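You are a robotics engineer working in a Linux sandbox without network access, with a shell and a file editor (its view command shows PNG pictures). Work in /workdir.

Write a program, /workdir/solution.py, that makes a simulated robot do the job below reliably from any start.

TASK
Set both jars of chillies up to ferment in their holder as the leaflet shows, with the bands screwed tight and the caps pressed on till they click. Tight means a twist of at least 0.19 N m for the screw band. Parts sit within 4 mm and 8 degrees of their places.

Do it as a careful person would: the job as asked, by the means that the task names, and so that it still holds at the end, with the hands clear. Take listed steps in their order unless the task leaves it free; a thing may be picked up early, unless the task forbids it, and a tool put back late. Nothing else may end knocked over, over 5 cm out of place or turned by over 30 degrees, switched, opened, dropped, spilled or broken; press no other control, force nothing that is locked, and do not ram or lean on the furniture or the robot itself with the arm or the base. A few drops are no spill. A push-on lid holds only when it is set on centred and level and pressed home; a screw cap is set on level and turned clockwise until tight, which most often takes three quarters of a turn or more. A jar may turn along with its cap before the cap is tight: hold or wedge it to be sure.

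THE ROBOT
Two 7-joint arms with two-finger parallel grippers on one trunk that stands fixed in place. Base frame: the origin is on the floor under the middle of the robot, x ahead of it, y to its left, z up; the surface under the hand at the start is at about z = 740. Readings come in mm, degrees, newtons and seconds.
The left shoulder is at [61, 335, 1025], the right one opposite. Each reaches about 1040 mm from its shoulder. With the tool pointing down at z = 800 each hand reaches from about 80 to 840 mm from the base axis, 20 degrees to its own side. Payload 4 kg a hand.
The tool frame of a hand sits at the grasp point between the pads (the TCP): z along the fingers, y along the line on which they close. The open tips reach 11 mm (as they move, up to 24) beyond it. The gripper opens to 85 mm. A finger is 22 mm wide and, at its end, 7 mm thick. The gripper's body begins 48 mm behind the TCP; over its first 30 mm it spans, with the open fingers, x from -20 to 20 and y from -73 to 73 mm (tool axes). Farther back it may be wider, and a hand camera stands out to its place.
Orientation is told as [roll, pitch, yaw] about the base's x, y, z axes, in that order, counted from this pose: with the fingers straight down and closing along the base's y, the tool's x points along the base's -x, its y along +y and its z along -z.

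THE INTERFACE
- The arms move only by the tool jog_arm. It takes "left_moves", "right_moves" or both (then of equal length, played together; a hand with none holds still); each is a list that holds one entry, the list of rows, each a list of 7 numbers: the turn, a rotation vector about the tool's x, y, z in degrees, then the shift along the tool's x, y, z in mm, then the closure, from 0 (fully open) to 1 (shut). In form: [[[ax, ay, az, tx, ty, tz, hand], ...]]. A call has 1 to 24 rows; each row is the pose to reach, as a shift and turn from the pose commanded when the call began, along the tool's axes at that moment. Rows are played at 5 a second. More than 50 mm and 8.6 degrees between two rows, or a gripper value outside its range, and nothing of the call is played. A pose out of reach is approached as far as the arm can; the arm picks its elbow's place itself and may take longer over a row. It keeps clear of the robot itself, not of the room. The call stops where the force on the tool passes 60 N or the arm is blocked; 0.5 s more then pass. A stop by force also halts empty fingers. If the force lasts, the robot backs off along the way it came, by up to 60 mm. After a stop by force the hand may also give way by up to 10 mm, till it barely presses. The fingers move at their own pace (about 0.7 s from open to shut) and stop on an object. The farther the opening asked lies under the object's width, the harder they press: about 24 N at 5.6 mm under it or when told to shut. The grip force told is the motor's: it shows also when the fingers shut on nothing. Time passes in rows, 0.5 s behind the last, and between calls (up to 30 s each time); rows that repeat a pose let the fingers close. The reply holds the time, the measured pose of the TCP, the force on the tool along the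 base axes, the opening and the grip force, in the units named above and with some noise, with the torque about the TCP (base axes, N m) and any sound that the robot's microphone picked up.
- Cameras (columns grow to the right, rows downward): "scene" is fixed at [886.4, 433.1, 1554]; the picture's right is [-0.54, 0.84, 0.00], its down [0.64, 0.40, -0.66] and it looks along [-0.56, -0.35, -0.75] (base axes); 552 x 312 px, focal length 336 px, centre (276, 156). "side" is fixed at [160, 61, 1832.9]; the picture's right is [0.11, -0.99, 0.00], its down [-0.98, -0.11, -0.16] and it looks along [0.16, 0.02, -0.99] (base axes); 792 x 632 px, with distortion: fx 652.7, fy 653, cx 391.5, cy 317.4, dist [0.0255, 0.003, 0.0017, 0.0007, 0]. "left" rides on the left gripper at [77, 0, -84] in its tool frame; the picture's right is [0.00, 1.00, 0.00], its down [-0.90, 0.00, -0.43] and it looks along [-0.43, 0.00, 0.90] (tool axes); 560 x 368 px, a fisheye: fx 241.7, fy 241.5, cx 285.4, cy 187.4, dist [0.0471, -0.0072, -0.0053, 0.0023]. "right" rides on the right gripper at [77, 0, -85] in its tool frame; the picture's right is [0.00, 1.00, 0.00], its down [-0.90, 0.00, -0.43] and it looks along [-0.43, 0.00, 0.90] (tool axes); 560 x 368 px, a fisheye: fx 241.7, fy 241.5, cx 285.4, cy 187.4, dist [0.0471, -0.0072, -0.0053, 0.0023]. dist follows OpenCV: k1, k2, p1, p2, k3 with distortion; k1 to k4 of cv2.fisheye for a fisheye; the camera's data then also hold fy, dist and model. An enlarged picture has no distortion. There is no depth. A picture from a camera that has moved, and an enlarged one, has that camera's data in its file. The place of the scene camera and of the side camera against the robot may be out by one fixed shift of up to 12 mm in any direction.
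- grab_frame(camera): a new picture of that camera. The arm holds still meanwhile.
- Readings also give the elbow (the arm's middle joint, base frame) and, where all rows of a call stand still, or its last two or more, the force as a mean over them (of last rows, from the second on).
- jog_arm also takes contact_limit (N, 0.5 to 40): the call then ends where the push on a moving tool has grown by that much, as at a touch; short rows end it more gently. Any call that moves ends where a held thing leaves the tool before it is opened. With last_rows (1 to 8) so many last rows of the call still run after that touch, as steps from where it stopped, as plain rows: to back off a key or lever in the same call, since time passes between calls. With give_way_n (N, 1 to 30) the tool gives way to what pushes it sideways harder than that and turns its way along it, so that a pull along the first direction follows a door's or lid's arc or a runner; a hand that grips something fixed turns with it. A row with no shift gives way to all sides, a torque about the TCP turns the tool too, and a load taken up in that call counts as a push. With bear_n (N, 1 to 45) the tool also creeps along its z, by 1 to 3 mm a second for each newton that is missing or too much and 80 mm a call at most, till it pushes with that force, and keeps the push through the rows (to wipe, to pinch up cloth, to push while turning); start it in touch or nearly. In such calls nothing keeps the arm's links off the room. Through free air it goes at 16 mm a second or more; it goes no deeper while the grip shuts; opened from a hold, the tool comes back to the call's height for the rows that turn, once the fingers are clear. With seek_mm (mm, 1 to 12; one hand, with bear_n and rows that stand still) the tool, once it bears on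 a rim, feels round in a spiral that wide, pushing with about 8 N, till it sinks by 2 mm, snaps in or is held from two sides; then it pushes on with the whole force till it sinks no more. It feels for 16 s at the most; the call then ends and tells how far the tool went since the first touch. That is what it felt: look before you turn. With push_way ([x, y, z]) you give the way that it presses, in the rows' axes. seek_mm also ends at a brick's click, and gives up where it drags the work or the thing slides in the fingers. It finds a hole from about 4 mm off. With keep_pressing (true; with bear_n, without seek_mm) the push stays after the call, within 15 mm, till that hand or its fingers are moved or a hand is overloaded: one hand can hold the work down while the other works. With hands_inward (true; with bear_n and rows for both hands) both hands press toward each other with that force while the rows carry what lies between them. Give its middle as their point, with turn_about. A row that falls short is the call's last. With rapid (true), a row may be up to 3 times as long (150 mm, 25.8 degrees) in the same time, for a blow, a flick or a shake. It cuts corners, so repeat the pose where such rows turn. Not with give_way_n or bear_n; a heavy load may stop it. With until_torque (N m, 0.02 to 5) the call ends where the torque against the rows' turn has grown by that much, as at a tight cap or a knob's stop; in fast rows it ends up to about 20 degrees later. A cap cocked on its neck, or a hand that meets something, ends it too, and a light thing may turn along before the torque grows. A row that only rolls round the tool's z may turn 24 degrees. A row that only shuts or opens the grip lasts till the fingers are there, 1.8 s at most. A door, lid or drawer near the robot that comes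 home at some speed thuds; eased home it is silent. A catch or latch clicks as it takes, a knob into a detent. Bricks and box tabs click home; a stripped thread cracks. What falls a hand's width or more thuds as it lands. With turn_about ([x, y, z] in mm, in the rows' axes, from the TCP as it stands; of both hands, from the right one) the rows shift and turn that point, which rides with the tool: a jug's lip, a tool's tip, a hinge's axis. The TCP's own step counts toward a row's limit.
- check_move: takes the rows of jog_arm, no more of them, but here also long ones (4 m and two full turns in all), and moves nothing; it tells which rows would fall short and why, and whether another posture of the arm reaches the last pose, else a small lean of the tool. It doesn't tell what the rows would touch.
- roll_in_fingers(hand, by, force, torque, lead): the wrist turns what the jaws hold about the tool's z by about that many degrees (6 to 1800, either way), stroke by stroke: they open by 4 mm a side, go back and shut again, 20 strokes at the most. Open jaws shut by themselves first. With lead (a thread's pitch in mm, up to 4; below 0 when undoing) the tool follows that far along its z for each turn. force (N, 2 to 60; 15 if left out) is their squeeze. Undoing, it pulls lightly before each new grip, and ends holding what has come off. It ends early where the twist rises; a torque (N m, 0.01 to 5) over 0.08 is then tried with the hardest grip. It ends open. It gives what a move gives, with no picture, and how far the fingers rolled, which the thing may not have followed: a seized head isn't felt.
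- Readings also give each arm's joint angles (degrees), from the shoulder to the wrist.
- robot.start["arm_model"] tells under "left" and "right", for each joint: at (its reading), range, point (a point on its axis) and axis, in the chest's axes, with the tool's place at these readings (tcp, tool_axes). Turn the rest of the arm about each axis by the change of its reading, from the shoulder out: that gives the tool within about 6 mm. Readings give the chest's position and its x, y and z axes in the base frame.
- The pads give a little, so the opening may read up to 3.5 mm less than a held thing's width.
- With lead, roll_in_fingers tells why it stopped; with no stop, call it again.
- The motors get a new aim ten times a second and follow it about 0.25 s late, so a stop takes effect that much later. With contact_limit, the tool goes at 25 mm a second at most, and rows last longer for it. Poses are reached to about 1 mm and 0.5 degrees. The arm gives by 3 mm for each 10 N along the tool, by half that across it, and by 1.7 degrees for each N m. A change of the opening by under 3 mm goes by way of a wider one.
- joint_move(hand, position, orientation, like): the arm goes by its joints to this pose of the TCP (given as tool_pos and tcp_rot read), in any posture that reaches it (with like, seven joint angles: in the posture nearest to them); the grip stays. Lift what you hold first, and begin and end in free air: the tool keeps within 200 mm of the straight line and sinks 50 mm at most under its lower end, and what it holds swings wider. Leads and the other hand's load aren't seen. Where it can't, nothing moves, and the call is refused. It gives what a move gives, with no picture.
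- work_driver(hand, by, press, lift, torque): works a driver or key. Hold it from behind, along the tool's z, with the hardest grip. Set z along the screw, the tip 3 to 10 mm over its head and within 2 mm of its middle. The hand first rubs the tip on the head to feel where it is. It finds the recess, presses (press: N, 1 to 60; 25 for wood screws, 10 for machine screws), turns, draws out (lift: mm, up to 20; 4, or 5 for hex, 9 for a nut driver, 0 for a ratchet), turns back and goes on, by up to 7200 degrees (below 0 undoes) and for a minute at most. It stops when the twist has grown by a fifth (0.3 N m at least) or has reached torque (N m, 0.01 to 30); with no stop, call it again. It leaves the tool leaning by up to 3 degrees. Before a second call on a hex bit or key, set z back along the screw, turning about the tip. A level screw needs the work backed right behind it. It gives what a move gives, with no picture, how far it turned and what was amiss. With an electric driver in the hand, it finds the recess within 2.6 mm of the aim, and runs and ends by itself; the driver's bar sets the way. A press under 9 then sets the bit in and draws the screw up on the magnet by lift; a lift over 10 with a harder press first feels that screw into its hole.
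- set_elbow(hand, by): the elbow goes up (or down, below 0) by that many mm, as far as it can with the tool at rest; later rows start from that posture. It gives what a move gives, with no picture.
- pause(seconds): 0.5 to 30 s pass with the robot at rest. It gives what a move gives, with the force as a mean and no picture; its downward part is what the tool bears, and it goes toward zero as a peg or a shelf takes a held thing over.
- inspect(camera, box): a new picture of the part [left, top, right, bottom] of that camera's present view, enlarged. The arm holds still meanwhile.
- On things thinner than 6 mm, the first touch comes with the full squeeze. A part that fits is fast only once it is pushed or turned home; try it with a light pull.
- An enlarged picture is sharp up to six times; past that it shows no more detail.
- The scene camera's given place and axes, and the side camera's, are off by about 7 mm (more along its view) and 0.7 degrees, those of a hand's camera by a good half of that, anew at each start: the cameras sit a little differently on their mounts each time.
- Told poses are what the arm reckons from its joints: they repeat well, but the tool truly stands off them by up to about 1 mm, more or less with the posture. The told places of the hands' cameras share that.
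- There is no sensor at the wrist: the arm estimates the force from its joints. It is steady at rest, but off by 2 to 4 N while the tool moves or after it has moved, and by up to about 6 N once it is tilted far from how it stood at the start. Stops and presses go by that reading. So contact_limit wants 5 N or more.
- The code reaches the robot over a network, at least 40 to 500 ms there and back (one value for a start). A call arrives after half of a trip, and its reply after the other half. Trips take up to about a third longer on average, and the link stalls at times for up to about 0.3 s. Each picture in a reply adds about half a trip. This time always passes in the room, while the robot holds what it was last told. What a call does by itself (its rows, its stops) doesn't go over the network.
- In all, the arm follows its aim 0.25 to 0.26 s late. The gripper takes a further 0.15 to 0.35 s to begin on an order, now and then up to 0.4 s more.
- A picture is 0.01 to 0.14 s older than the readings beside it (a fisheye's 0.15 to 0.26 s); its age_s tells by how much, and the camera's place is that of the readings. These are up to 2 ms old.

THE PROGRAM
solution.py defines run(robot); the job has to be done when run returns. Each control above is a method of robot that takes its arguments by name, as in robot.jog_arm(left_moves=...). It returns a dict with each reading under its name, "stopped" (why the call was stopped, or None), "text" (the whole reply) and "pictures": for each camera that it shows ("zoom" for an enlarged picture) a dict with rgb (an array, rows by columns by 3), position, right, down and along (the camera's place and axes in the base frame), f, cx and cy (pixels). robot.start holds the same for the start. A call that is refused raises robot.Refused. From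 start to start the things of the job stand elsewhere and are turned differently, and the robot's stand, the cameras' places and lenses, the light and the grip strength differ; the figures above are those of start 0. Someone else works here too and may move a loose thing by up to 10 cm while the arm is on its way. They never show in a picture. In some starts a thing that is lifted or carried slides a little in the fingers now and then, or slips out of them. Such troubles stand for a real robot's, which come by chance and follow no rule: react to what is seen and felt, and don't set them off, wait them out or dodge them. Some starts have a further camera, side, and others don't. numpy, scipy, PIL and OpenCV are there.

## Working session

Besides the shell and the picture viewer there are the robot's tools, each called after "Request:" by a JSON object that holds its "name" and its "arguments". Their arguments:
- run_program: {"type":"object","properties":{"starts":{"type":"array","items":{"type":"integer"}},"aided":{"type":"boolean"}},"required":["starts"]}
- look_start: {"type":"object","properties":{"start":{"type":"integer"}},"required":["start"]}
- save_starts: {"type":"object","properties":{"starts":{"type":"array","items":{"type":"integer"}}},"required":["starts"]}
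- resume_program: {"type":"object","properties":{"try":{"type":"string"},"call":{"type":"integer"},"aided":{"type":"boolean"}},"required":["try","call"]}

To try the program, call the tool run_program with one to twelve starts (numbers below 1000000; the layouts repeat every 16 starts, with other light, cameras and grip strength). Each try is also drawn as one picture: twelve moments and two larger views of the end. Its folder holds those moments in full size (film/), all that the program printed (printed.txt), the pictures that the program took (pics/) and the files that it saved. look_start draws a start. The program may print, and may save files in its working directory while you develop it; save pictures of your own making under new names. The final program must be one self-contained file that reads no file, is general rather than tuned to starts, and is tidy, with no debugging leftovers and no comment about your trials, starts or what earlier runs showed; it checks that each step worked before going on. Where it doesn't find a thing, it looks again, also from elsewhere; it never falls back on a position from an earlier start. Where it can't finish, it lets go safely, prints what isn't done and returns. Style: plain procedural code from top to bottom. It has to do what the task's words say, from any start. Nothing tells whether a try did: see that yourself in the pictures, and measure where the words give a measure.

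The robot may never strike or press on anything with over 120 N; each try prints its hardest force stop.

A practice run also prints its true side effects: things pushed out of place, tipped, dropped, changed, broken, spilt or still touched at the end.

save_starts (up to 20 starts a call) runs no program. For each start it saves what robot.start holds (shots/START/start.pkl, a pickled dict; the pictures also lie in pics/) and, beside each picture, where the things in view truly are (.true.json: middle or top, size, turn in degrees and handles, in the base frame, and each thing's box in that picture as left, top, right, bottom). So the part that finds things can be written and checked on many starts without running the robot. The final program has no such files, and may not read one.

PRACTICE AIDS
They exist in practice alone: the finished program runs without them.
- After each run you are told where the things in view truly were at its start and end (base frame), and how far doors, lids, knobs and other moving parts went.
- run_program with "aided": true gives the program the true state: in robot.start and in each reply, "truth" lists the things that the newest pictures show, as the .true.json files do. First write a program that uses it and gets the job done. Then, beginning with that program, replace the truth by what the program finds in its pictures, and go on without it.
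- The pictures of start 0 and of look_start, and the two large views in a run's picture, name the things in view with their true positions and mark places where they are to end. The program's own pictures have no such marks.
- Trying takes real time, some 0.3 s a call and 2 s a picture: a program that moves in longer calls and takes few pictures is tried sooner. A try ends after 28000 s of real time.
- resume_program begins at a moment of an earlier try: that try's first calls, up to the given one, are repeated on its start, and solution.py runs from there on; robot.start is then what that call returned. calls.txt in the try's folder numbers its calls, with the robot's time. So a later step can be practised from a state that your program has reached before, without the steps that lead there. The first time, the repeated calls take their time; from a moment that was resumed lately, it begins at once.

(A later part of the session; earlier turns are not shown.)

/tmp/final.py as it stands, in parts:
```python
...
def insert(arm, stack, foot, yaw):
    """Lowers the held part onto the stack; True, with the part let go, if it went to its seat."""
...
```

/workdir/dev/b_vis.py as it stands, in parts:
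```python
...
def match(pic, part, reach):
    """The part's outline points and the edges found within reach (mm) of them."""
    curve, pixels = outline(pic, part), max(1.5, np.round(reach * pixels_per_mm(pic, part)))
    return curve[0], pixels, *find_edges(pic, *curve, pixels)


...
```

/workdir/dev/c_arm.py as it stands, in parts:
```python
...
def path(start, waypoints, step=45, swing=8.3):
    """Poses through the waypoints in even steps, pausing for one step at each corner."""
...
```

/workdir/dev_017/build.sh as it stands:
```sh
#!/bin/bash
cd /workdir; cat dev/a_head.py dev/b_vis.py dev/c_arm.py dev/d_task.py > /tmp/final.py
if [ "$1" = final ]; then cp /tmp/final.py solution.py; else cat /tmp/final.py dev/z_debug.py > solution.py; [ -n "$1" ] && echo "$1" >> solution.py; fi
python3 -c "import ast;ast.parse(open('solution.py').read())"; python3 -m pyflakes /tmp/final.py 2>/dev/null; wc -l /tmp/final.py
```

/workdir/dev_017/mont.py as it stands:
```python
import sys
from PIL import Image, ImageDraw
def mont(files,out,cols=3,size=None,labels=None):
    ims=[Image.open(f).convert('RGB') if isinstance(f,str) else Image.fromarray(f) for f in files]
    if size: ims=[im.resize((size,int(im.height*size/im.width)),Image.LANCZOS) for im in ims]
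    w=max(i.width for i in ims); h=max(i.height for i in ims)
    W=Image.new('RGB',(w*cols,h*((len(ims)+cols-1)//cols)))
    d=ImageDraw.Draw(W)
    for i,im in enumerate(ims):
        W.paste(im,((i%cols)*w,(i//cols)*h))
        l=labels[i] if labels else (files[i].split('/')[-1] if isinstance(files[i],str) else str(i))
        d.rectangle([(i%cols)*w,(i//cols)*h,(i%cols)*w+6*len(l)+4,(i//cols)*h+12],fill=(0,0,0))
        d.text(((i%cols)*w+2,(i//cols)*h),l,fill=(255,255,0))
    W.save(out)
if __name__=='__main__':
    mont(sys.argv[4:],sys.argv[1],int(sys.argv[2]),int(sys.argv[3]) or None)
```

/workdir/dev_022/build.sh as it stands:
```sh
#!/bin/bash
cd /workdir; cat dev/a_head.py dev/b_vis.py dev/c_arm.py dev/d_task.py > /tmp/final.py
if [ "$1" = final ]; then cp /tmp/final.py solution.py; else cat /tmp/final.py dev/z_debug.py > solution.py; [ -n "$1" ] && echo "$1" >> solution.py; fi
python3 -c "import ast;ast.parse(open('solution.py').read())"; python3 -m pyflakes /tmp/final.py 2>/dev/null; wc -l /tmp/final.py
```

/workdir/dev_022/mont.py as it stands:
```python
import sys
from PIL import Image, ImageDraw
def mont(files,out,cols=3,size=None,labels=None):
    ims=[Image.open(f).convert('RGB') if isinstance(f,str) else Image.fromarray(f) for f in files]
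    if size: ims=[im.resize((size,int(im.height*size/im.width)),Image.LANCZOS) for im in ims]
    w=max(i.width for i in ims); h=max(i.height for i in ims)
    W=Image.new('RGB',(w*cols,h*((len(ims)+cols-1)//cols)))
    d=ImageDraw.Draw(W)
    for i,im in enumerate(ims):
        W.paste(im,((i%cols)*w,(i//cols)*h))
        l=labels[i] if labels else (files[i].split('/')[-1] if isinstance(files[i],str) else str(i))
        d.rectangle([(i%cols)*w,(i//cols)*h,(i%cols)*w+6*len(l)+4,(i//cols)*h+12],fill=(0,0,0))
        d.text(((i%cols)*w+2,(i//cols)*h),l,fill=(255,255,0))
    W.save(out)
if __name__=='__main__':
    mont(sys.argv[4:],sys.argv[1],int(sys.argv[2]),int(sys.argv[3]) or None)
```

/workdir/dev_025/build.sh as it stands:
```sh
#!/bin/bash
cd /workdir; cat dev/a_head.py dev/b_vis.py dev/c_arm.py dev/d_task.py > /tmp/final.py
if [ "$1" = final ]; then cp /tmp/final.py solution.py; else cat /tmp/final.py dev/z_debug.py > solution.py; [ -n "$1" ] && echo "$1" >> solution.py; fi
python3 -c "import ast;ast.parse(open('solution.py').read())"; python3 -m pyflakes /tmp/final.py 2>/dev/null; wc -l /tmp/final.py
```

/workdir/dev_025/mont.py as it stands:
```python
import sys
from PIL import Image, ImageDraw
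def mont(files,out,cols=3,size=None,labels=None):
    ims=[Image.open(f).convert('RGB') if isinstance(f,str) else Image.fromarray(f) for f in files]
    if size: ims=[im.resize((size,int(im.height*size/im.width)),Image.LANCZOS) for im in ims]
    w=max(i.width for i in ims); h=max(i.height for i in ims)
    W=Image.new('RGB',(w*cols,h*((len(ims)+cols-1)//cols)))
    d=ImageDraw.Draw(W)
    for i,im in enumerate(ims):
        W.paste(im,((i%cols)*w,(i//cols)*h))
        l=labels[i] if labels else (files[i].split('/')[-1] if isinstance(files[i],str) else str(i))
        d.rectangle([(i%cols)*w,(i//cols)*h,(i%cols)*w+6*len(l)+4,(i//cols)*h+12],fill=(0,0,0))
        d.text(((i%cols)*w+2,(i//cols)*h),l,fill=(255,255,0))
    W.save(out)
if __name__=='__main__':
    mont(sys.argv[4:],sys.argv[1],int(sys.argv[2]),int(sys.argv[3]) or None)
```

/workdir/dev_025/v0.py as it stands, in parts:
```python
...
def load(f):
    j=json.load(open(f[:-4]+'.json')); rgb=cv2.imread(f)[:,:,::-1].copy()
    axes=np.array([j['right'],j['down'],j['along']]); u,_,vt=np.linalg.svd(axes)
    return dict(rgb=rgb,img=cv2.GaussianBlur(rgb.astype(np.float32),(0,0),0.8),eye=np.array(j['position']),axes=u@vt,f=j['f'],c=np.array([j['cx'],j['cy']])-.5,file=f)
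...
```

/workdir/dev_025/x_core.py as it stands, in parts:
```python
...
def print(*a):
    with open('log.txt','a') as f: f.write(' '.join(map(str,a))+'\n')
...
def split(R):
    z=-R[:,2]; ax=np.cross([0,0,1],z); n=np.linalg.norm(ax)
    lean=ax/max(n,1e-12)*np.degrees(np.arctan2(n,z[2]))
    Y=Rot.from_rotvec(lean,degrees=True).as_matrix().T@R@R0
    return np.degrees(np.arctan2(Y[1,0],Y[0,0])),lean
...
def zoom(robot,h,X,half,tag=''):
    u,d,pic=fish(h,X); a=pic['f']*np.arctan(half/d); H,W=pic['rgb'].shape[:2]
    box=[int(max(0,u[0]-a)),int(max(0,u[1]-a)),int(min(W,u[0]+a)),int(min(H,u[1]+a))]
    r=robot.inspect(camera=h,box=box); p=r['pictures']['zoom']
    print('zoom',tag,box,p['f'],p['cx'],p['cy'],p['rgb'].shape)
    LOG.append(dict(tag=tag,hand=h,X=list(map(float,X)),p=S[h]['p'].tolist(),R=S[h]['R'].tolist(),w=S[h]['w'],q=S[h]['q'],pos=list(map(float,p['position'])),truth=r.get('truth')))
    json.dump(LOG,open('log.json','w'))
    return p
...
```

View /workdir/runs/026_start163/film.png

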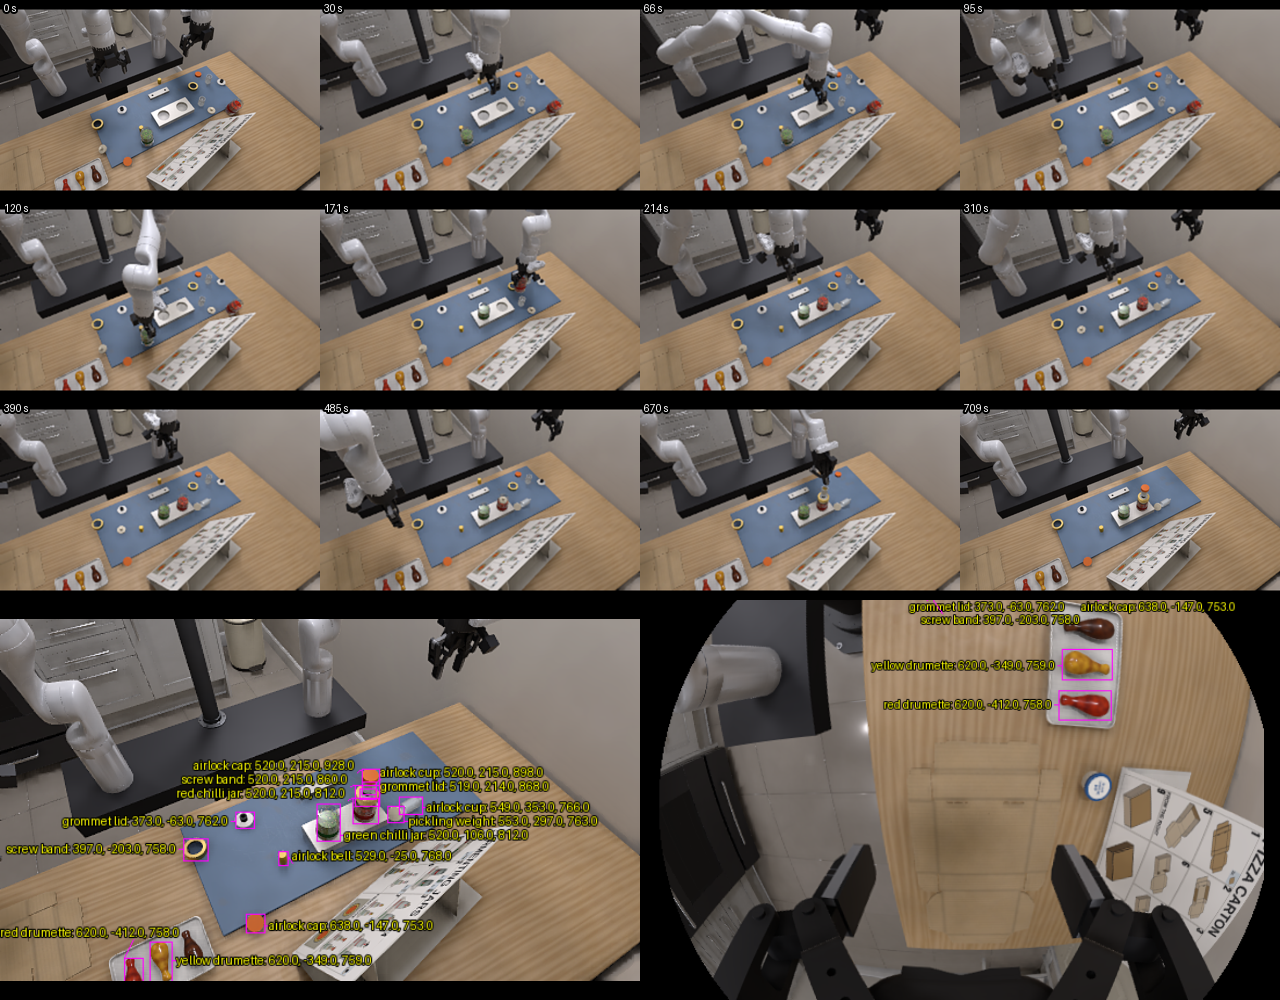

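View /workdir/runs/026_start167/film.png

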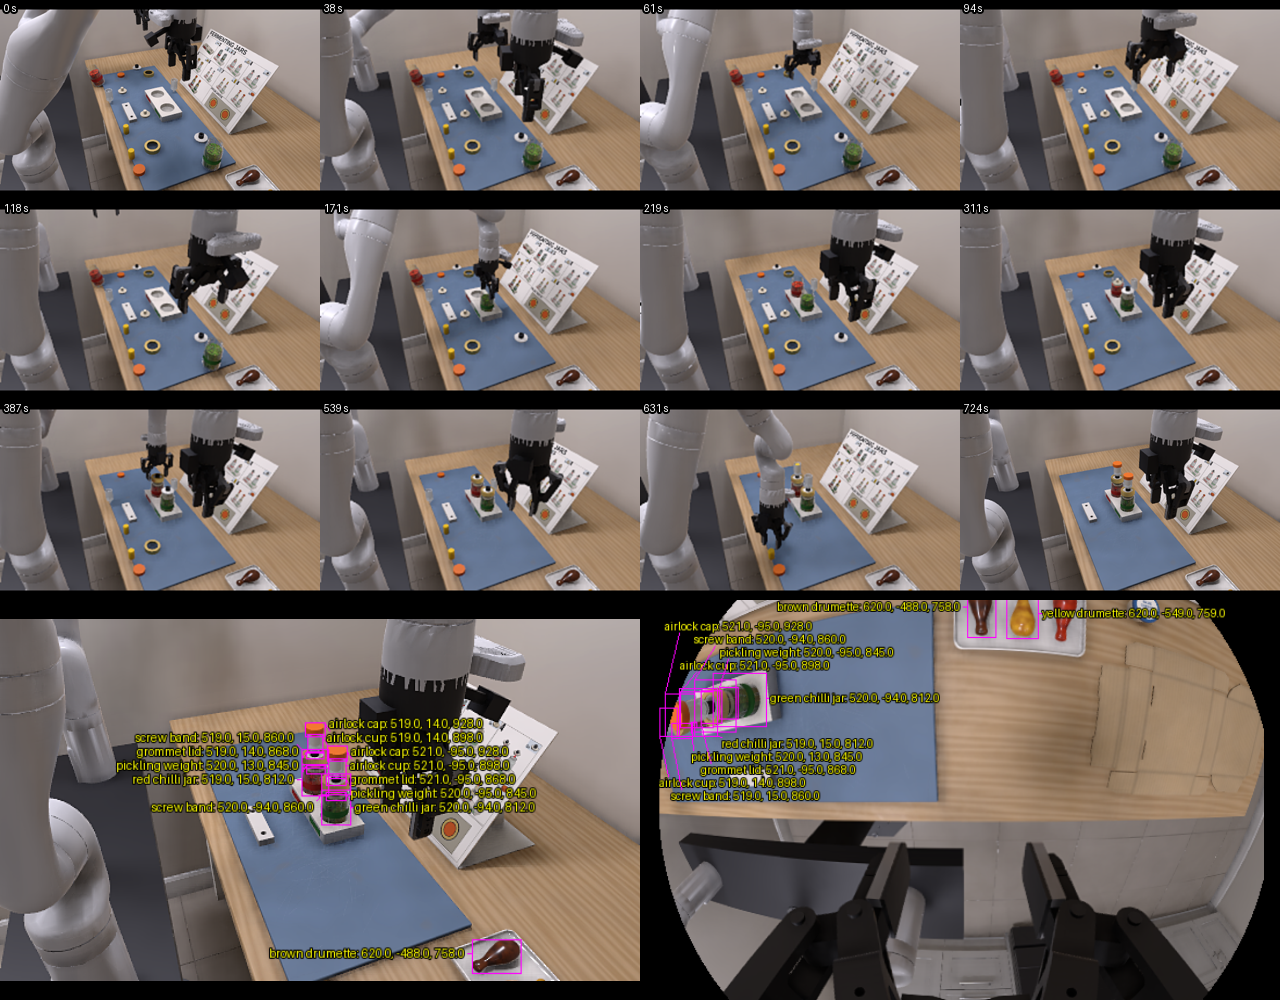

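```bash
cd /workdir; cat dev/z_debug.py; cat dev/L.sh; cat dev/rp.py; grep -v "jog_arm$\|inspect$\|check_move$" runs/026_start167/calls.txt | head
```

```text
# ======== development wrappers
import pickle as _pk, time as _tm, json as _js, builtins as _bi, traceback as _tb
np.set_printoptions(precision=1, suppress=True, linewidth=220)
_D = dict(calls=0, t=0, truth=[], npic=0, world=None, arms=None)
def _log(*a):
    with open('log.txt', 'a') as f: f.write('%4d %6.1f ' % (_D['calls'], _D['t']) + ' '.join(map(str, a)) + '\n')
def print(*a):
    _log('PRINT', *a); _bi.print('[%d]' % _D['calls'], *a)
class _Rob:
    def __init__(s, r): s.r = r; s.start = r.start; s.Refused = r.Refused
    def __getattr__(s, n):
        def f(**k):
            _D['calls'] += 1
            try: r = getattr(s.r, n)(**k)
            except s.r.Refused as e: _log('REFUSED', n, e); raise
            _D['t'] = r.get('time', _D['t']) or _D['t']; _D['last'] = r
            if r.get('truth'): T = r['truth']; _D['truth'] = T['things'] if isinstance(T, dict) else T
            if n == 'inspect': _D['npic'] += 1
            if n == 'check_move' and 'every row is in reach' not in r['text']: _log('  CHECK', r['text'][:330].replace('\n', ' | '))
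            return r
        return f
def _kind(n): return n[:-11] + ' jar' if n.endswith('jar') else n.split()[-1]
def _desc(p):
    s = '%s %s tilt %.1f score %.2f' % (p['kind'], p['pos'], tilt(p), p.get('score', -1))
    T = [t for t in _D['truth'] if _kind(t['name']) == p['kind']]
    if T:
        t = min(T, key=lambda t: np.linalg.norm(middle(p) - t['centre'])); s += ' | err %s tilt %s yaw %s' % (middle(p) - t['centre'], t.get('tilt'), t.get('yaw'))
    return s
def _wrap(name, after=None, before=None):
    f = globals()[name]
    def g(*a, **k):
        if before: before(*a, **k)
        t0 = _tm.process_time(); r = f(*a, **k)
        if after: after(r, _tm.process_time() - t0, *a, **k)
        return r
    globals()[name] = g
def _mv(r, dt, arm, *w, **k):
    s = arm['side']; h = [l for l in r['text'].split('\n') if 'heard' in l or 'seek' in l or 'short' in l]
    _log('   mv', s[0], arm['pose'][:6], 'e', (arm['pose'] - w[-1])[:3] if w else '', 'F', r[s + '_contact_force'], 'Tz', r[s + '_wrist_torque'][2], 'w', arm['width'],
         {a: b for a, b in k.items() if a not in ('step', 'hold', 'swing', 'push_way')} or '', (r['stopped'] or '')[:70], h or '')
    with open('joints.txt', 'a') as f: f.write('%d %s %s %s %s %s\n' % (_D['calls'], s, np.round(arm['pose'][:6]).astype(int).tolist(), np.round(r[s + '_joint angles']).astype(int).tolist(), np.round(r[s + '_elbow']).astype(int).tolist(), _tb.extract_stack()[-3].name))
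_wrap('move', _mv)
def _snap(r, dt, arm, *a):
    r['n'] = _D['npic']
    with open('snaps.pkl', 'ab') as f: _pk.dump(dict(n=_D['npic'], call=_D['calls'], arm={k: v for k, v in arm.items() if k not in ('robot', 'camera')}, args=a, truth=_D['truth'], by=_tb.extract_stack()[-3].name,
                                                     world=_D['world'] and {k: v for k, v in _D['world'].items() if k != 'fixtures'}), f)
_wrap('snapshot', _snap)
_wrap('seek_holder', lambda r, dt, *a: _log('  SEEK', r, 'cpu %.1f' % dt))
_wrap('fit_holder', lambda r, dt, *a, **k: (a[2] < 24 or k) and _log('  holder', np.round(r[0], 2).tolist(), np.round(r[1], 2).tolist(), 'q %.2f cpu %.1f' % (r[2], dt)))
_wrap('red_side', lambda r, dt, *a: _log('  labels %.2f' % r))
def _lr(r, dt, arm, world, point, half):
    _log('  loose', len(world['loose']), 'of', sum(still_loose(world).values()), 'cpu %.1f' % dt)
def _setw(arm, world, *a): _D['world'] = world
_wrap('look_round', _lr, _setw)
_wrap('measure', lambda r, dt, arm, world, g: _log('  MEAS %s %.2f tilt %.0f ->' % (g['kind'], g['score'], tilt(g)), 'e %.2f c %.2f' % (r[1]['edges'], r[1]['colours']), _desc(r[1])))
def _gb(world, dt, arms):
    for p in world['loose']: _log('     ', _desc(p))
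    _log('     leaflet', world['leaflet'])
    if _ONLY_SURVEY: raise SystemExit
_wrap('get_bearings', _gb)
_wrap('spot_by_pocket', lambda r, dt, arm, world, stack: _log('  SPOT', r - pocket(world, stack), 'cpu %.1f' % dt))
_wrap('draw_to_middle', None, lambda arm, w, m: _log('  CENTRE', m['pos'] - w['pos']))
_wrap('plan_grasp', lambda r, dt, arm, world, part: _log('  grasp', r and (r[0], r[1]), 'cpu %.1f' % dt))
_wrap('look_closely', lambda r, dt, *a: _log('  CLOSE', _desc(r[1]), 'cpu %.1f' % dt))
_wrap('closed_end', lambda r, dt, *a: _log('  closed end', r))
_wrap('measure_held', lambda r, dt, arm: _log('  HELD', _desc(carried(arm)), 'tool', arm['held']['pos'], np.degrees(arm['held']['axis'][:2])), lambda arm: _log('  prior', arm['held']['pos'], np.degrees(arm['held']['axis'][:2])))
_wrap('sight_target', lambda r, dt, arm, world, stack: _log('  TARGET', r, 'pocket', pocket(world, stack)[:2]))
_wrap('lower', lambda r, dt, arm, level: _log('  LOWER above %.1f' % (carried(arm)['pos'][2] - level), 'foot', carried(arm)['pos'] - [0, 0, 762]))
_wrap('look_at_placed', lambda r, dt, arm, world, part: _log('  PLACED', _desc(r), 'shift', r['pos'] - part['pos']))
def _yaws(arm, band):
    if _D['truth'] and _SPY:
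        _real_snapshot(arm, middle(band), 70); _log('  YAWS', [(_kind(t['name']), t['yaw']) for t in _D['truth'] if np.hypot(*(t['centre'] - band['pos'])[:2]) < 10 and _kind(t['name']) in ('band', 'red jar', 'green jar')])
_real_snapshot = snapshot
def _rl(r, dt, arm, by, **k):
    if 'bear_n' in k and _D['truth'] and _SPY:
        p = arm['pose'][:3] - 20 * UP
        _real_snapshot(arm, p, 90); y = {_kind(t['name'])[-3:]: t['yaw'] for t in _D['truth'] if np.hypot(*(t['centre'] - p)[:2]) < 20}
        _log('  ROLL', k['bear_n'], y.get('jar'), y.get('and'), 'rel', (y.get('and', 0) - y.get('jar', 0)) % 360, 'Tz', r[arm['side'] + '_wrist_torque'][2], r['stopped'] or '')
_wrap('roll', _rl)
_wrap('tighten', lambda r, dt, arm, band: (_log('  TIGHT', r), _yaws(arm, band)), _yaws)
def _save(arms, world, stack, kind):
    _log('=====', stack['jar'], kind)
    _pk.dump(([{k: v for k, v in a.items() if k != 'robot'} for a in arms], world), open('state_%d.pkl' % _D['calls'], 'wb'))
_wrap('add_part', None, _save)
_run = run
def run(robot):
    robot = _Rob(robot)
    try:
        if _RESUME:
            arms, world = _pk.load(open(_RESUME[0], 'rb')); _D['world'] = world
            for a in arms: a['robot'] = robot; a.setdefault('adrift', True); a.setdefault('clicked', False); a.setdefault('grasp', a['pose']); a.setdefault('joints', [0] * 7)
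            for a in arms:
                if len(_RESUME) > 2: note(a, robot.start, _RESUME[2].get(a['side'], a['pose'][3])); a['goal'] = a['pose']; a['parked'] = False
            world.setdefault('failed', []); [(s.setdefault('undone', []), s.setdefault('clicked', False)) for s in world['stacks']]
            for side, kind in _RESUME[1]:
                stack = [s for s in world['stacks'] if s['jar'][0] == side][0]
                arm = add_part(arms, world, stack, kind)
                if kind == 'band': close_band(arm, world, stack)
        else: _run(robot)
    except SystemExit: pass
    except Exception: print(_tb.format_exc())
_RESUME = _ONLY_SURVEY = _SPY = None
#!/bin/bash
# L.sh run from to [width]
awk -v a=$2 -v b=$3 '$1>=a && $1<=b' /workdir/runs/$1/log.txt | grep -v "  prior\|^.\{12\}      [a-z]\|  holder" | sed 's/  */ /g; s/np.float64//g; s/array//g; s/stopped in row/STOP/; s/contact_limit/cl/' | cut -c1-${4:-165}
# offline replay of snapshots
import sys,pickle,json,glob,time,os
import numpy as np, cv2
np.set_printoptions(precision=2,suppress=True,linewidth=200)
exec(''.join(open('/workdir/dev/'+f).read() for f in ('a_head.py','b_vis.py','c_arm.py','d_task.py')))
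sys.path.insert(0,'/workdir/dev'); from mont import mont
def raw(f):
    j=json.load(open(f[:-4]+'.json')); j['rgb']=cv2.imread(f)[:,:,::-1].copy(); return j
_S={}
def snaps(d):
    d=d if '/' in d else '/workdir/runs/'+d
    if d not in _S:
        L=[]
        with open(d+'/snaps.pkl','rb') as f:
            while 1:
                try: L.append(pickle.load(f))
                except EOFError: break
        F=sorted(glob.glob(d+'/pics/*zoom.png'), key=lambda f:int(os.path.basename(f).split('_')[0]))
        for s in L: s['file']=F[s['n']-1]; s['run']=os.path.basename(d)
        _S[d]=L
    return _S[d]
def at(d,call): return [s for s in snaps(d) if s['call']==call][0]
class Fake:
    def __init__(s,r): s.r=r
    def inspect(s,**k): return {'pictures':{'zoom':s.r}}
def getpic(s):
    r=raw(s['file']); arm=dict(s['arm'],robot=Fake(r),camera=dict(cx=280,cy=180,f=240,rgb=np.zeros((368,560,3))))
    p=snapshot(arm,*s['args'][:2]); p['rgb']=r['rgb']; return p
def kindof(n): return n[:-11]+' jar' if n.endswith('jar') else n.split()[-1]
def truths(s,kind=None): return [dict(t,kind=kindof(t['name'])) for t in s['truth'] if kindof(t['name']) in SHAPES and kind in (None,kindof(t['name']))]
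def tpart(t): return dict(kind=t['kind'],pos=np.array(t['centre'])-height(t['kind'])/2*UP,axis=UP)
def draw(pic,part,im=None,col=(0,255,0),rad=12):
    im=pic['rgb'].copy() if im is None else im
    for u in project(pic,match(pic,part,1)[0]): cv2.circle(im,tuple((u*16).round().astype(int)),rad,col,-1,cv2.LINE_AA,4)
    return im
def state(d,call): return pickle.load(open('/workdir/runs/%s/state_%d.pkl'%(d,call),'rb'))
def show(items,out='/tmp/m.png',cols=4,size=320):
    S=[at(d,c) for d,c in items]; mont([s['file'] for s in S],out,cols,size,['%s %d %s'%(s['run'],s['call'],s['by']) for s in S])
3 11.4 s joint_move
133 228.9 s joint_move
```

```bash
cd /workdir && dev/build.sh && python3 - <<'EOF'
import cv2,glob,json,numpy as np,sys
sys.path.insert(0,'dev')
from mont import mont
F=sorted(glob.glob('runs/026_start163/pics/*zoom.png'))
print(len(F))
# pictures that see the place of the weight at large scale
out=[]
for f in F:
    j=json.load(open(f[:-4]+'.json'))
    c=(np.array([553,297,763])-j['position'])@np.array([j['right'],j['down'],j['along']]).T
    u=c[:2]/c[2]*j['f']+[j['cx'],j['cy']]
    im=cv2.imread(f)
    n=int(f.split('/')[-1].split('_')[0])
    s=j['f']/c[2]
    if n>120 and 40<u[0]<im.shape[1]-40 and 40<u[1]<im.shape[0]-40:
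        h=int(60*s); x,y=u.astype(int)
        p=cv2.copyMakeBorder(im,h,h,h,h,cv2.BORDER_CONSTANT)[y:y+2*h,x:x+2*h]
        out.append((s,n,cv2.resize(p,(300,300))))
out=sorted(out,key=lambda o:-o[0])[:8]
print([(round(o[0],1),o[1]) for o in out])
ims=[o[2] for o in out]
cv2.imwrite('/tmp/m.png',np.vstack([np.hstack(ims[:4]),np.hstack(ims[4:8])]))
EOF
```

```text
1564 /tmp/final.py
214
[(np.float64(3.6), 428), (np.float64(3.4), 348), (np.float64(3.4), 191), (np.float64(2.8), 322), (np.float64(2.8), 252), (np.float64(2.8), 318), (np.float64(2.8), 317), (np.float64(2.8), 159)]
```

View /tmp/m.png

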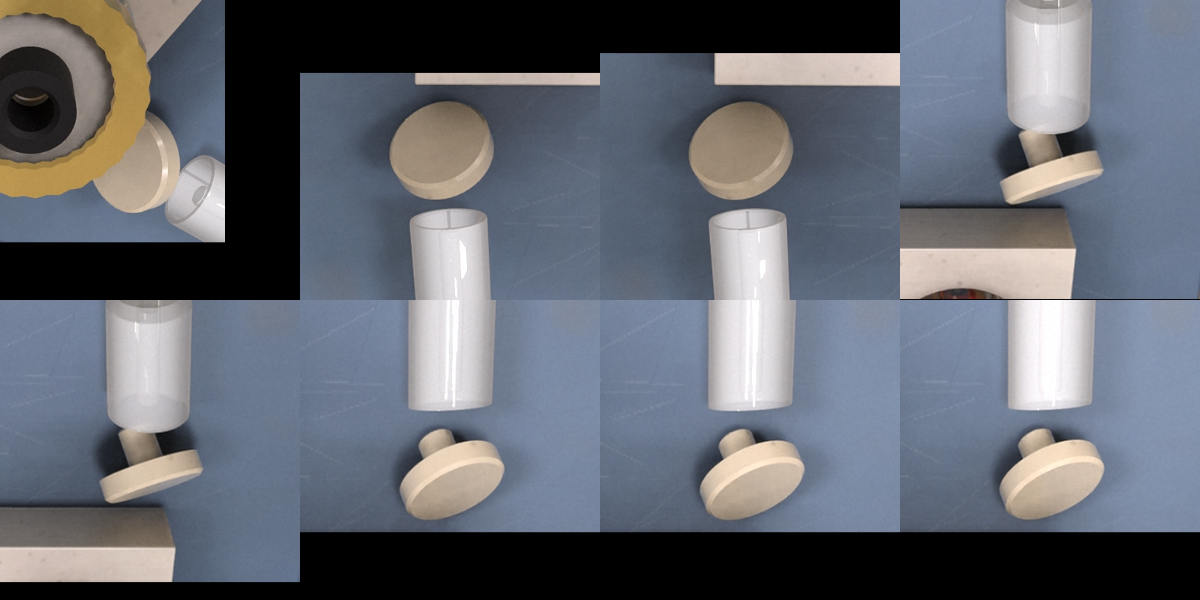

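Request:
{"name": "run_program", "arguments": {"starts": [163,167,172], "aided": true}}

```text
start 163: the program ran to its end; ended at 673 s after 454 calls; force stops 0; side effects: none; picture: runs/027_start163/film.png
truly, at the start (base frame, mm): red chilli jar middle [657.0, 444.0, 795.0], turned 171.0 degrees; pickling weight middle [603.0, 349.0, 763.0], turned -76.0 degrees; grommet lid middle [472.0, 525.0, 762.0], turned 118.0 degrees; airlock cup middle [439.0, 447.0, 783.0], turned 167.0 degrees; airlock bell middle [290.0, 208.0, 758.0], turned 63.0 degrees; green chilli jar middle [592.0, -24.0, 800.0], turned -105.0 degrees; pickling weight middle [530.0, -228.0, 760.0], turned 43.0 degrees; grommet lid middle [373.0, -63.0, 762.0], turned 156.0 degrees; airlock cup middle [548.0, 318.0, 783.0], turned -170.0 degrees; airlock bell middle [529.0, -25.0, 768.0], turned 80.0 degrees; screw band middle [421.0, 357.0, 758.0], turned -16.0 degrees; airlock cap middle [355.0, 442.0, 756.0], turned 38.0 degrees; screw band middle [397.0, -203.0, 758.0], turned -23.0 degrees; airlock cap middle [638.0, -147.0, 753.0], turned -111.0 degrees; jar holder middle [520.0, 160.0, 765.0], turned -90.0 degrees; blue prep board middle [470.0, 160.0, 753.0], turned -90.0 degrees
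truly, at the end (base frame, mm): red chilli jar middle [520.0, 215.0, 812.0], turned 160.0 degrees; pickling weight middle [520.0, 215.0, 845.0], turned 158.0 degrees; grommet lid middle [520.0, 215.0, 868.0], turned 103.0 degrees; airlock cup middle [520.0, 216.0, 898.0], turned 166.0 degrees; airlock bell middle [520.0, 215.0, 910.0], turned 164.0 degrees; green chilli jar middle [520.0, 105.0, 812.0], turned 133.0 degrees; pickling weight middle [521.0, 106.0, 845.0], turned 147.0 degrees; grommet lid middle [520.0, 105.0, 868.0], turned 124.0 degrees; airlock cup middle [520.0, 105.0, 898.0], turned 174.0 degrees; airlock bell middle [521.0, 106.0, 910.0], turned 17.0 degrees; screw band middle [520.0, 215.0, 860.0], turned 91.0 degrees; airlock cap middle [520.0, 216.0, 928.0], turned 38.0 degrees; screw band middle [520.0, 105.0, 860.0], turned 106.0 degrees; airlock cap middle [520.0, 105.0, 928.0], turned -54.0 degrees; red drumette middle [620.0, -412.0, 758.0], turned 176.0 degrees; yellow drumette middle [620.0, -349.0, 759.0], turned -2.0 degrees
[454] Both jars are set up.

start 167: the program ran to its end; ended at 764 s after 470 calls; force stops 0; side effects: none; picture: runs/027_start167/film.png
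truly, at the start (base frame, mm): red chilli jar middle [286.0, 260.0, 795.0], turned 72.0 degrees; pickling weight middle [386.0, 132.0, 763.0], turned 163.0 degrees; grommet lid middle [523.0, 336.0, 762.0], turned 1.0 degrees; airlock cup middle [616.0, 45.0, 783.0], turned -19.0 degrees; airlock bell middle [328.0, -148.0, 768.0], turned -27.0 degrees; green chilli jar middle [546.0, -395.0, 800.0], turned -146.0 degrees; pickling weight middle [429.0, -74.0, 763.0], turned -9.0 degrees; grommet lid middle [574.0, -282.0, 762.0], turned 162.0 degrees; airlock cup middle [313.0, 69.0, 783.0], turned -57.0 degrees; airlock bell middle [312.0, -272.0, 768.0], turned 12.0 degrees; screw band middle [560.0, 243.0, 758.0], turned 116.0 degrees; airlock cap middle [419.0, 287.0, 756.0], turned -154.0 degrees; screw band middle [391.0, -260.0, 758.0], turned -78.0 degrees; airlock cap middle [318.0, -335.0, 756.0], turned -70.0 degrees; jar holder middle [520.0, -40.0, 765.0], turned -90.0 degrees; blue prep board middle [470.0, -40.0, 753.0], turned -90.0 degrees
truly, at the end (base frame, mm): red chilli jar middle [520.0, 15.0, 812.0], turned -71.0 degrees; pickling weight middle [519.0, 12.0, 845.0], turned 145.0 degrees; grommet lid middle [520.0, 15.0, 868.0], turned -3.0 degrees; airlock cup middle [519.0, -96.0, 898.0], turned 86.0 degrees; airlock bell middle [521.0, 14.0, 910.0], turned -29.0 degrees; green chilli jar middle [519.0, -95.0, 812.0], turned 116.0 degrees; pickling weight middle [518.0, -95.0, 845.0], turned 45.0 degrees; grommet lid middle [519.0, -95.0, 868.0], turned 153.0 degrees; airlock cup middle [520.0, 15.0, 898.0], turned -57.0 degrees; airlock bell middle [518.0, -96.0, 910.0], turned 135.0 degrees; screw band middle [520.0, 15.0, 860.0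], turned -100.0 degrees; airlock cap middle [520.0, 15.0, 928.0], turned -155.0 degrees; screw band middle [519.0, -95.0, 860.0], turned 60.0 degrees; airlock cap middle [519.0, -96.0, 928.0], turned 117.0 degrees; yellow drumette middle [620.0, -549.0, 759.0], turned -2.0 degrees; brown drumette middle [620.0, -488.0, 758.0], turned -176.0 degrees
[470] Both jars are set up.

start 172: the program ran to its end; ended at 942 s after 582 calls; force stops 0; side effects: none; picture: runs/027_start172/film.png
truly, at the start (base frame, mm): red chilli jar middle [595.0, 183.0, 800.0], turned 75.0 degrees; pickling weight middle [571.0, 398.0, 761.0], turned -56.0 degrees; grommet lid middle [431.0, 257.0, 762.0], turned -68.0 degrees; airlock cup middle [372.0, 111.0, 783.0], turned 64.0 degrees; airlock bell middle [364.0, 329.0, 768.0], turned -70.0 degrees; green chilli jar middle [532.0, -163.0, 800.0], turned -136.0 degrees; pickling weight middle [662.0, -352.0, 763.0], turned 61.0 degrees; grommet lid middle [344.0, -134.0, 757.0], turned -135.0 degrees; airlock cup middle [486.0, 15.0, 766.0], turned -95.0 degrees; airlock bell middle [494.0, -341.0, 768.0], turned -169.0 degrees; screw band middle [511.0, 219.0, 758.0], turned 105.0 degrees; airlock cap middle [653.0, 372.0, 756.0], turned 152.0 degrees; screw band middle [563.0, -354.0, 758.0], turned 72.0 degrees; airlock cap middle [374.0, -246.0, 756.0], turned 150.0 degrees; blue prep board middle [520.0, 10.0, 753.0], turned -90.0 degrees; jar holder middle [570.0, 10.0, 765.0], turned -90.0 degrees
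truly, at the end (base frame, mm): red chilli jar middle [569.0, 65.0, 812.0], turned 159.0 degrees; pickling weight middle [567.0, 67.0, 845.0], turned 127.0 degrees; grommet lid middle [570.0, 64.0, 868.0], turned -88.0 degrees; airlock cup middle [570.0, -46.0, 898.0], turned 154.0 degrees; airlock bell middle [569.0, 64.0, 910.0], turned -162.0 degrees; green chilli jar middle [570.0, -45.0, 812.0], turned 126.0 degrees; pickling weight middle [569.0, -44.0, 845.0], turned 49.0 degrees; grommet lid middle [570.0, -46.0, 868.0], turned -144.0 degrees; airlock cup middle [569.0, 64.0, 898.0], turned -35.0 degrees; airlock bell middle [571.0, -46.0, 910.0], turned 82.0 degrees; screw band middle [569.0, 65.0, 860.0], turned -114.0 degrees; airlock cap middle [569.0, 64.0, 928.0], turned 38.0 degrees; screw band middle [570.0, -45.0, 860.0], turned -147.0 degrees; airlock cap middle [570.0, -46.0, 928.0], turned 142.0 degrees; yellow drumette middle [670.0, -499.0, 759.0], turned -2.0 degrees; brown drumette middle [670.0, -438.0, 758.0], turned -176.0 degrees
[349] green jar: the cup is not where it was
[377] green jar: no clear grasp of the cup was found
[385] green jar: no clear grasp of the cup was found
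[393] green jar: no clear grasp of the cup was found
[400] green jar: no clear grasp of the cup was found
[429] red jar: no clear grasp of the cup was found
[436] red jar: no clear grasp of the cup was found
[537] red jar: the fingers did not close on the cap
[543] red jar: the cap is not where it was
[555] red jar: the cap slipped out of the fingers
[582] Both jars are set up.
```

```bash
cd /workdir && sed -n 95,150p runs/026_start167/calls.txt | awk '{printf "%s:%s:%s ", $1,$2,substr($4,1,3)}'; echo; python3 - <<'EOF'
import glob,json,numpy as np
for f in sorted(glob.glob('/workdir/runs/026_start167/pics/*zoom.json')):
    n=int(f.split('/')[-1].split('_')[0])
    if 95<n<150:
        j=json.load(open(f)); print(n,np.round(j['position']).astype(int),np.round(j['along'],2))
EOF
awk '$1>95 && $1<135' runs/027_start167/joints.txt | cut -c1-140
```

```text
95:159.4:jog 96:161.1:jog 97:162.3:jog 98:165.0:jog 99:168.4:jog 100:169.9:jog 101:171.1:jog 102:173.0:jog 103:173.1:ins 104:176.7:jog 105:177.0:che 106:181.8:jog 107:182.0:ins 108:182.4:ins 109:184.2:che 110:185.6:jog 111:185.8:ins 112:189.8:jog 113:191.8:jog 114:192.8:jog 115:196.8:jog 116:198.7:jog 117:198.8:ins 118:199.1:ins 119:199.5:che 120:205.0:jog 121:206.0:jog 122:207.1:jog 123:209.8:jog 124:211.4:jog 125:212.7:jog 126:215.0:jog 127:215.1:ins 128:219.0:jog 129:219.9:jog 130:221.8:jog 131:222.7:jog 132:223.6:jog 133:228.9:joi 134:229.7:che 135:234.7:jog 136:234.9:ins 137:235.2:ins 138:236.1:che 139:237.6:jog 140:237.7:ins 141:239.7:jog 142:241.4:jog 143:242.4:jog 144:245.5:jog 145:245.7:ins 146:245.9:ins 147:248.2:jog 148:249.3:jog 149:251.7:jog 150:253.0:jog 
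98 [ 380 -277 1166] [-0.   -0.43 -0.9 ]
99 [ 379 -276 1166] [-0.   -0.43 -0.9 ]
101 [ 379 -276 1166] [-0.   -0.43 -0.9 ]
104 [ 544 -319 1000] [-0.   -0.43 -0.9 ]
105 [ 544 -319 1000] [-0.   -0.43 -0.9 ]
109 [ 545 -319  967] [-0.   -0.43 -0.9 ]
116 [ 506 -141  968] [-0.43 -0.   -0.9 ]
117 [ 506 -141  968] [-0.43 -0.   -0.9 ]
129 [ 582  -95 1016] [-0.43 -0.01 -0.9 ]
134 [376 226 990] [-0.48  0.18 -0.86]
135 [376 226 990] [-0.48  0.18 -0.86]
138 [372 224 957] [-0.48  0.2  -0.85]
145 [596 110 973] [-0.43 -0.   -0.9 ]
146 [596 110 973] [-0.43 -0.   -0.9 ]
96 right [520, -95, 868, -180, 0, 0] [49, 42, 37, 88, -27, 60, -5] [250, -122, 1338] travel
97 right [520, -95, 848, -180, 0, 0] [48, 43, 36, 89, -28, 57, -4] [258, -118, 1330] insert
98 right [520, -95, 826, -180, 0, 0] [48, 45, 35, 90, -29, 54, -3] [266, -114, 1321] lower
99 right [520, -95, 826, -180, 0, 0] [48, 45, 35, 90, -29, 54, -3] [266, -114, 1321] set_fingers
100 right [520, -95, 862, -180, 0, 0] [48, 42, 36, 88, -27, 59, -5] [253, -123, 1336] let_go
101 right [505, -95, 930, -180, 0, 0] [50, 35, 38, 86, -23, 67, -9] [222, -145, 1366] travel
103 right [432, -470, 1079, -180, 0, 0] [18, 15, 51, 88, -12, 83, 34] [170, -303, 1430] park
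105 left [297, 252, 913, -194, 5, 4] [-25, 15, -56, 126, 18, 53, -28] [148, 380, 1433] travel
109 left [292, 252, 880, -196, 5, 4] [-20, 19, -52, 130, 24, 48, -33] [182, 383, 1424] take
111 left [287, 259, 809, -196, 5, 4] [-9, 29, -40, 136, 40, 34, -49] [258, 368, 1394] take
112 left [287, 259, 809, -196, 5, 4] [-9, 29, -40, 136, 40, 34, -49] [258, 368, 1394] set_fingers
113 left [288, 258, 840, -196, 5, 4] [-15, 25, -46, 134, 32, 40, -41] [224, 380, 1409] take
114 left [520, 110, 840, -180, 0, 0] [4, 46, -38, 89, 32, 56, -51] [358, 317, 1322] travel
115 left [520, 110, 888, -180, 0, 0] [2, 42, -41, 86, 30, 63, -49] [340, 326, 1339] travel
120 left [511, 13, 867, -335, 9, -19] [14, 53, -59, 89, 69, 74, 64] [386, 255, 1280] travel
121 left [512, 13, 847, -335, 9, -19] [15, 55, -58, 90, 71, 72, 62] [392, 251, 1272] insert
122 left [513, 13, 842, -335, 9, -19] [15, 55, -57, 91, 71, 71, 61] [392, 249, 1270] lower
123 left [513, 14, 826, -335, 9, -19] [16, 56, -55, 91, 73, 70, 60] [396, 243, 1263] lower
124 left [511, 13, 825, -335, 9, -19] [16, 56, -56, 91, 72, 70, 60] [397, 245, 1262] set_fingers
125 left [511, 13, 860, -335, 9, -19] [15, 53, -57, 90, 69, 72, 64] [385, 253, 1281] let_go
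126 left [532, 21, 930, -335, 0, 0] [5, 56, -68, 69, 50, 85, 90] [406, 308, 1264] travel
128 left [430, 469, 1082, -280, 0, 0] [-70, 31, -82, 85, 31, 90, 90] [121, 533, 1388] park
131 left [384, 133, 858, -165, 0, 0] [19, 26, -17, 114, 11, 41, -57] [235, 276, 1404] travel
```

```bash
cd /workdir && python3 - <<'EOF'
import glob,re,pickle,ast,collections
rows=[]
for d in sorted(glob.glob('runs/02[2-7]_*')):
    try: L=open(d+'/joints.txt').read().splitlines()
    except: continue
    st=sorted(glob.glob(d+'/state_*.pkl'))
    if not st: continue
    hy=pickle.load(open(st[0],'rb'))[1]['holder'][1]
    prev={}
    for l in L:
        m=re.match(r'(\d+) (\w+) (\[.*?\]) (\[.*?\]) (\[.*?\]) (\w+)',l)
        if not m: continue
        p,j,e=[ast.literal_eval(m[k]) for k in (3,4,5)]
        rows.append((d[5:],int(m[1]),m[2],round(hy),p,j,e,m[6],prev.get(m[2])))
        prev[m[2]]=(p[:4],j[2],e[1])
for side,sg in (('left',1),('right',-1)):
    R=[r for r in rows if r[2]==side]
    R.sort(key=lambda r:-sg*r[6][1])
    print(side)
    seen=set()
    for r in R:
        if (r[0],r[7]) in seen: continue
        seen.add((r[0],r[7])); print(r[0],r[1],'hy',r[3],r[4][:4],r[5][:3],r[6],r[7],'prev',r[8])
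        if len(seen)>13: break
P=[r for r in rows if r[7]=='park']
print(len(P),collections.Counter(abs(r[5][2])//10*10 for r in P))
EOF
grep -n "set_elbow\|joint_move" dev/*.py | head
```

```text
left
022_start130 118 hy 61 [548, 457, 785, -242] [-44, 61, -43] [319, 586, 1235] take prev ([551, 464, 808, -242], -44, 585)
022_start130 119 hy 61 [548, 457, 785, -242] [-44, 60, -43] [319, 586, 1236] set_fingers prev ([548, 457, 785, -242], -43, 586)
022_start130 112 hy 61 [555, 473, 858, -242] [-45, 56, -46] [302, 579, 1263] travel prev ([506, 116, 930, -180], -26, 299)
027_start163 207 hy 159 [472, 524, 786, -180] [-50, 47, -40] [251, 571, 1312] take prev ([471, 524, 810, -180], -42, 567)
027_start163 208 hy 159 [472, 524, 786, -180] [-50, 47, -40] [251, 571, 1313] set_fingers prev ([472, 524, 786, -180], -40, 571)
024_start144 1 hy 61 [430, 470, 1080, -280] [104, -35, 88] [128, 556, 1373] park prev None
027_start163 201 hy 159 [472, 524, 859, -180] [-54, 41, -45] [215, 553, 1346] travel prev ([506, 104, 948, -180], -46, 336)
022_start138 393 hy 10 [521, 78, 945, -271] [-33, 69, -42] [385, 548, 1179] lower prev ([520, 78, 964, -271], -42, 547)
022_start138 394 hy 10 [521, 78, 945, -271] [-33, 69, -42] [385, 548, 1179] set_fingers prev ([521, 78, 945, -271], -42, 548)
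022_start138 392 hy 10 [520, 78, 964, -271] [-33, 67, -42] [379, 547, 1194] put prev ([521, 78, 988, -271], -43, 544)
022_start138 395 hy 10 [520, 78, 980, -271] [-34, 65, -43] [372, 546, 1207] let_go prev ([521, 78, 945, -271], -42, 548)
022_start138 391 hy 10 [521, 78, 988, -271] [-34, 64, -43] [369, 544, 1215] travel prev ([482, 64, 996, -180], 3, 225)
027_start167 128 hy -40 [430, 469, 1082, -280] [-70, 31, -82] [121, 533, 1388] park prev ([532, 21, 930, -335], -68, 308)
022_start133 1 hy 159 [429, 470, 1080, -280] [103, -31, 93] [121, 531, 1389] park prev None
right
024_start113 196 hy 11 [429, -469, 1081, -80] [-70, 29, -78] [117, -518, 1397] park prev ([534, -52, 948, -28], -67, -332)
027_start167 2 hy -40 [429, -470, 1080, -80] [-66, 22, -64] [115, -471, 1417] park prev None
027_start172 1 hy 9 [430, -470, 1080, -80] [-63, 21, -60] [116, -462, 1421] park prev None
024_start136 428 hy 11 [431, -470, 1080, -80] [-61, 20, -56] [119, -453, 1423] park prev ([484, -51, 1002, -25], -59, -325)
022_start129 1 hy 11 [429, -470, 1080, -80] [-61, 19, -56] [117, -452, 1424] park prev None
024_start129 1 hy 10 [429, -471, 1080, -80] [-61, 19, -56] [117, -452, 1423] park prev None
022_start135 1 hy -38 [429, -470, 1080, -80] [-61, 19, -56] [118, -450, 1424] park prev None
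024_start142 3 hy 111 [430, -471, 1080, -80] [-59, 18, -52] [117, -441, 1427] park prev None
022_start138 1 hy 10 [430, -470, 1080, -80] [-58, 18, -50] [120, -440, 1427] park prev None
022_start137 1 hy 61 [429, -471, 1080, -80] [-56, 17, -47] [119, -431, 1429] park prev None
024_start113 154 hy 11 [574, -324, 821, -180] [-18, 46, -32] [345, -429, 1319] take prev ([575, -324, 790, -180], -29, -425)
024_start113 146 hy 11 [576, -324, 858, -180] [-18, 43, -33] [329, -427, 1334] travel prev ([428, -469, 1081, -180], -39, -415)
022_start139 1 hy 60 [429, -471, 1080, -80] [-54, 16, -44] [121, -426, 1430] park prev None
024_start129 135 hy 10 [575, -325, 858, -180] [-18, 43, -32] [328, -426, 1335] travel prev ([429, -468, 1081, -180], -38, -412)
260 Counter({0: 74, 20: 52, 10: 52, 30: 36, 40: 20, 50: 15, 60: 5, 80: 3, 70: 2, 90: 1})
dev/c_arm.py:251:            reply = arm['robot'].joint_move(hand=arm['side'], position=place.tolist(), like=EASY_POSTURE,
```

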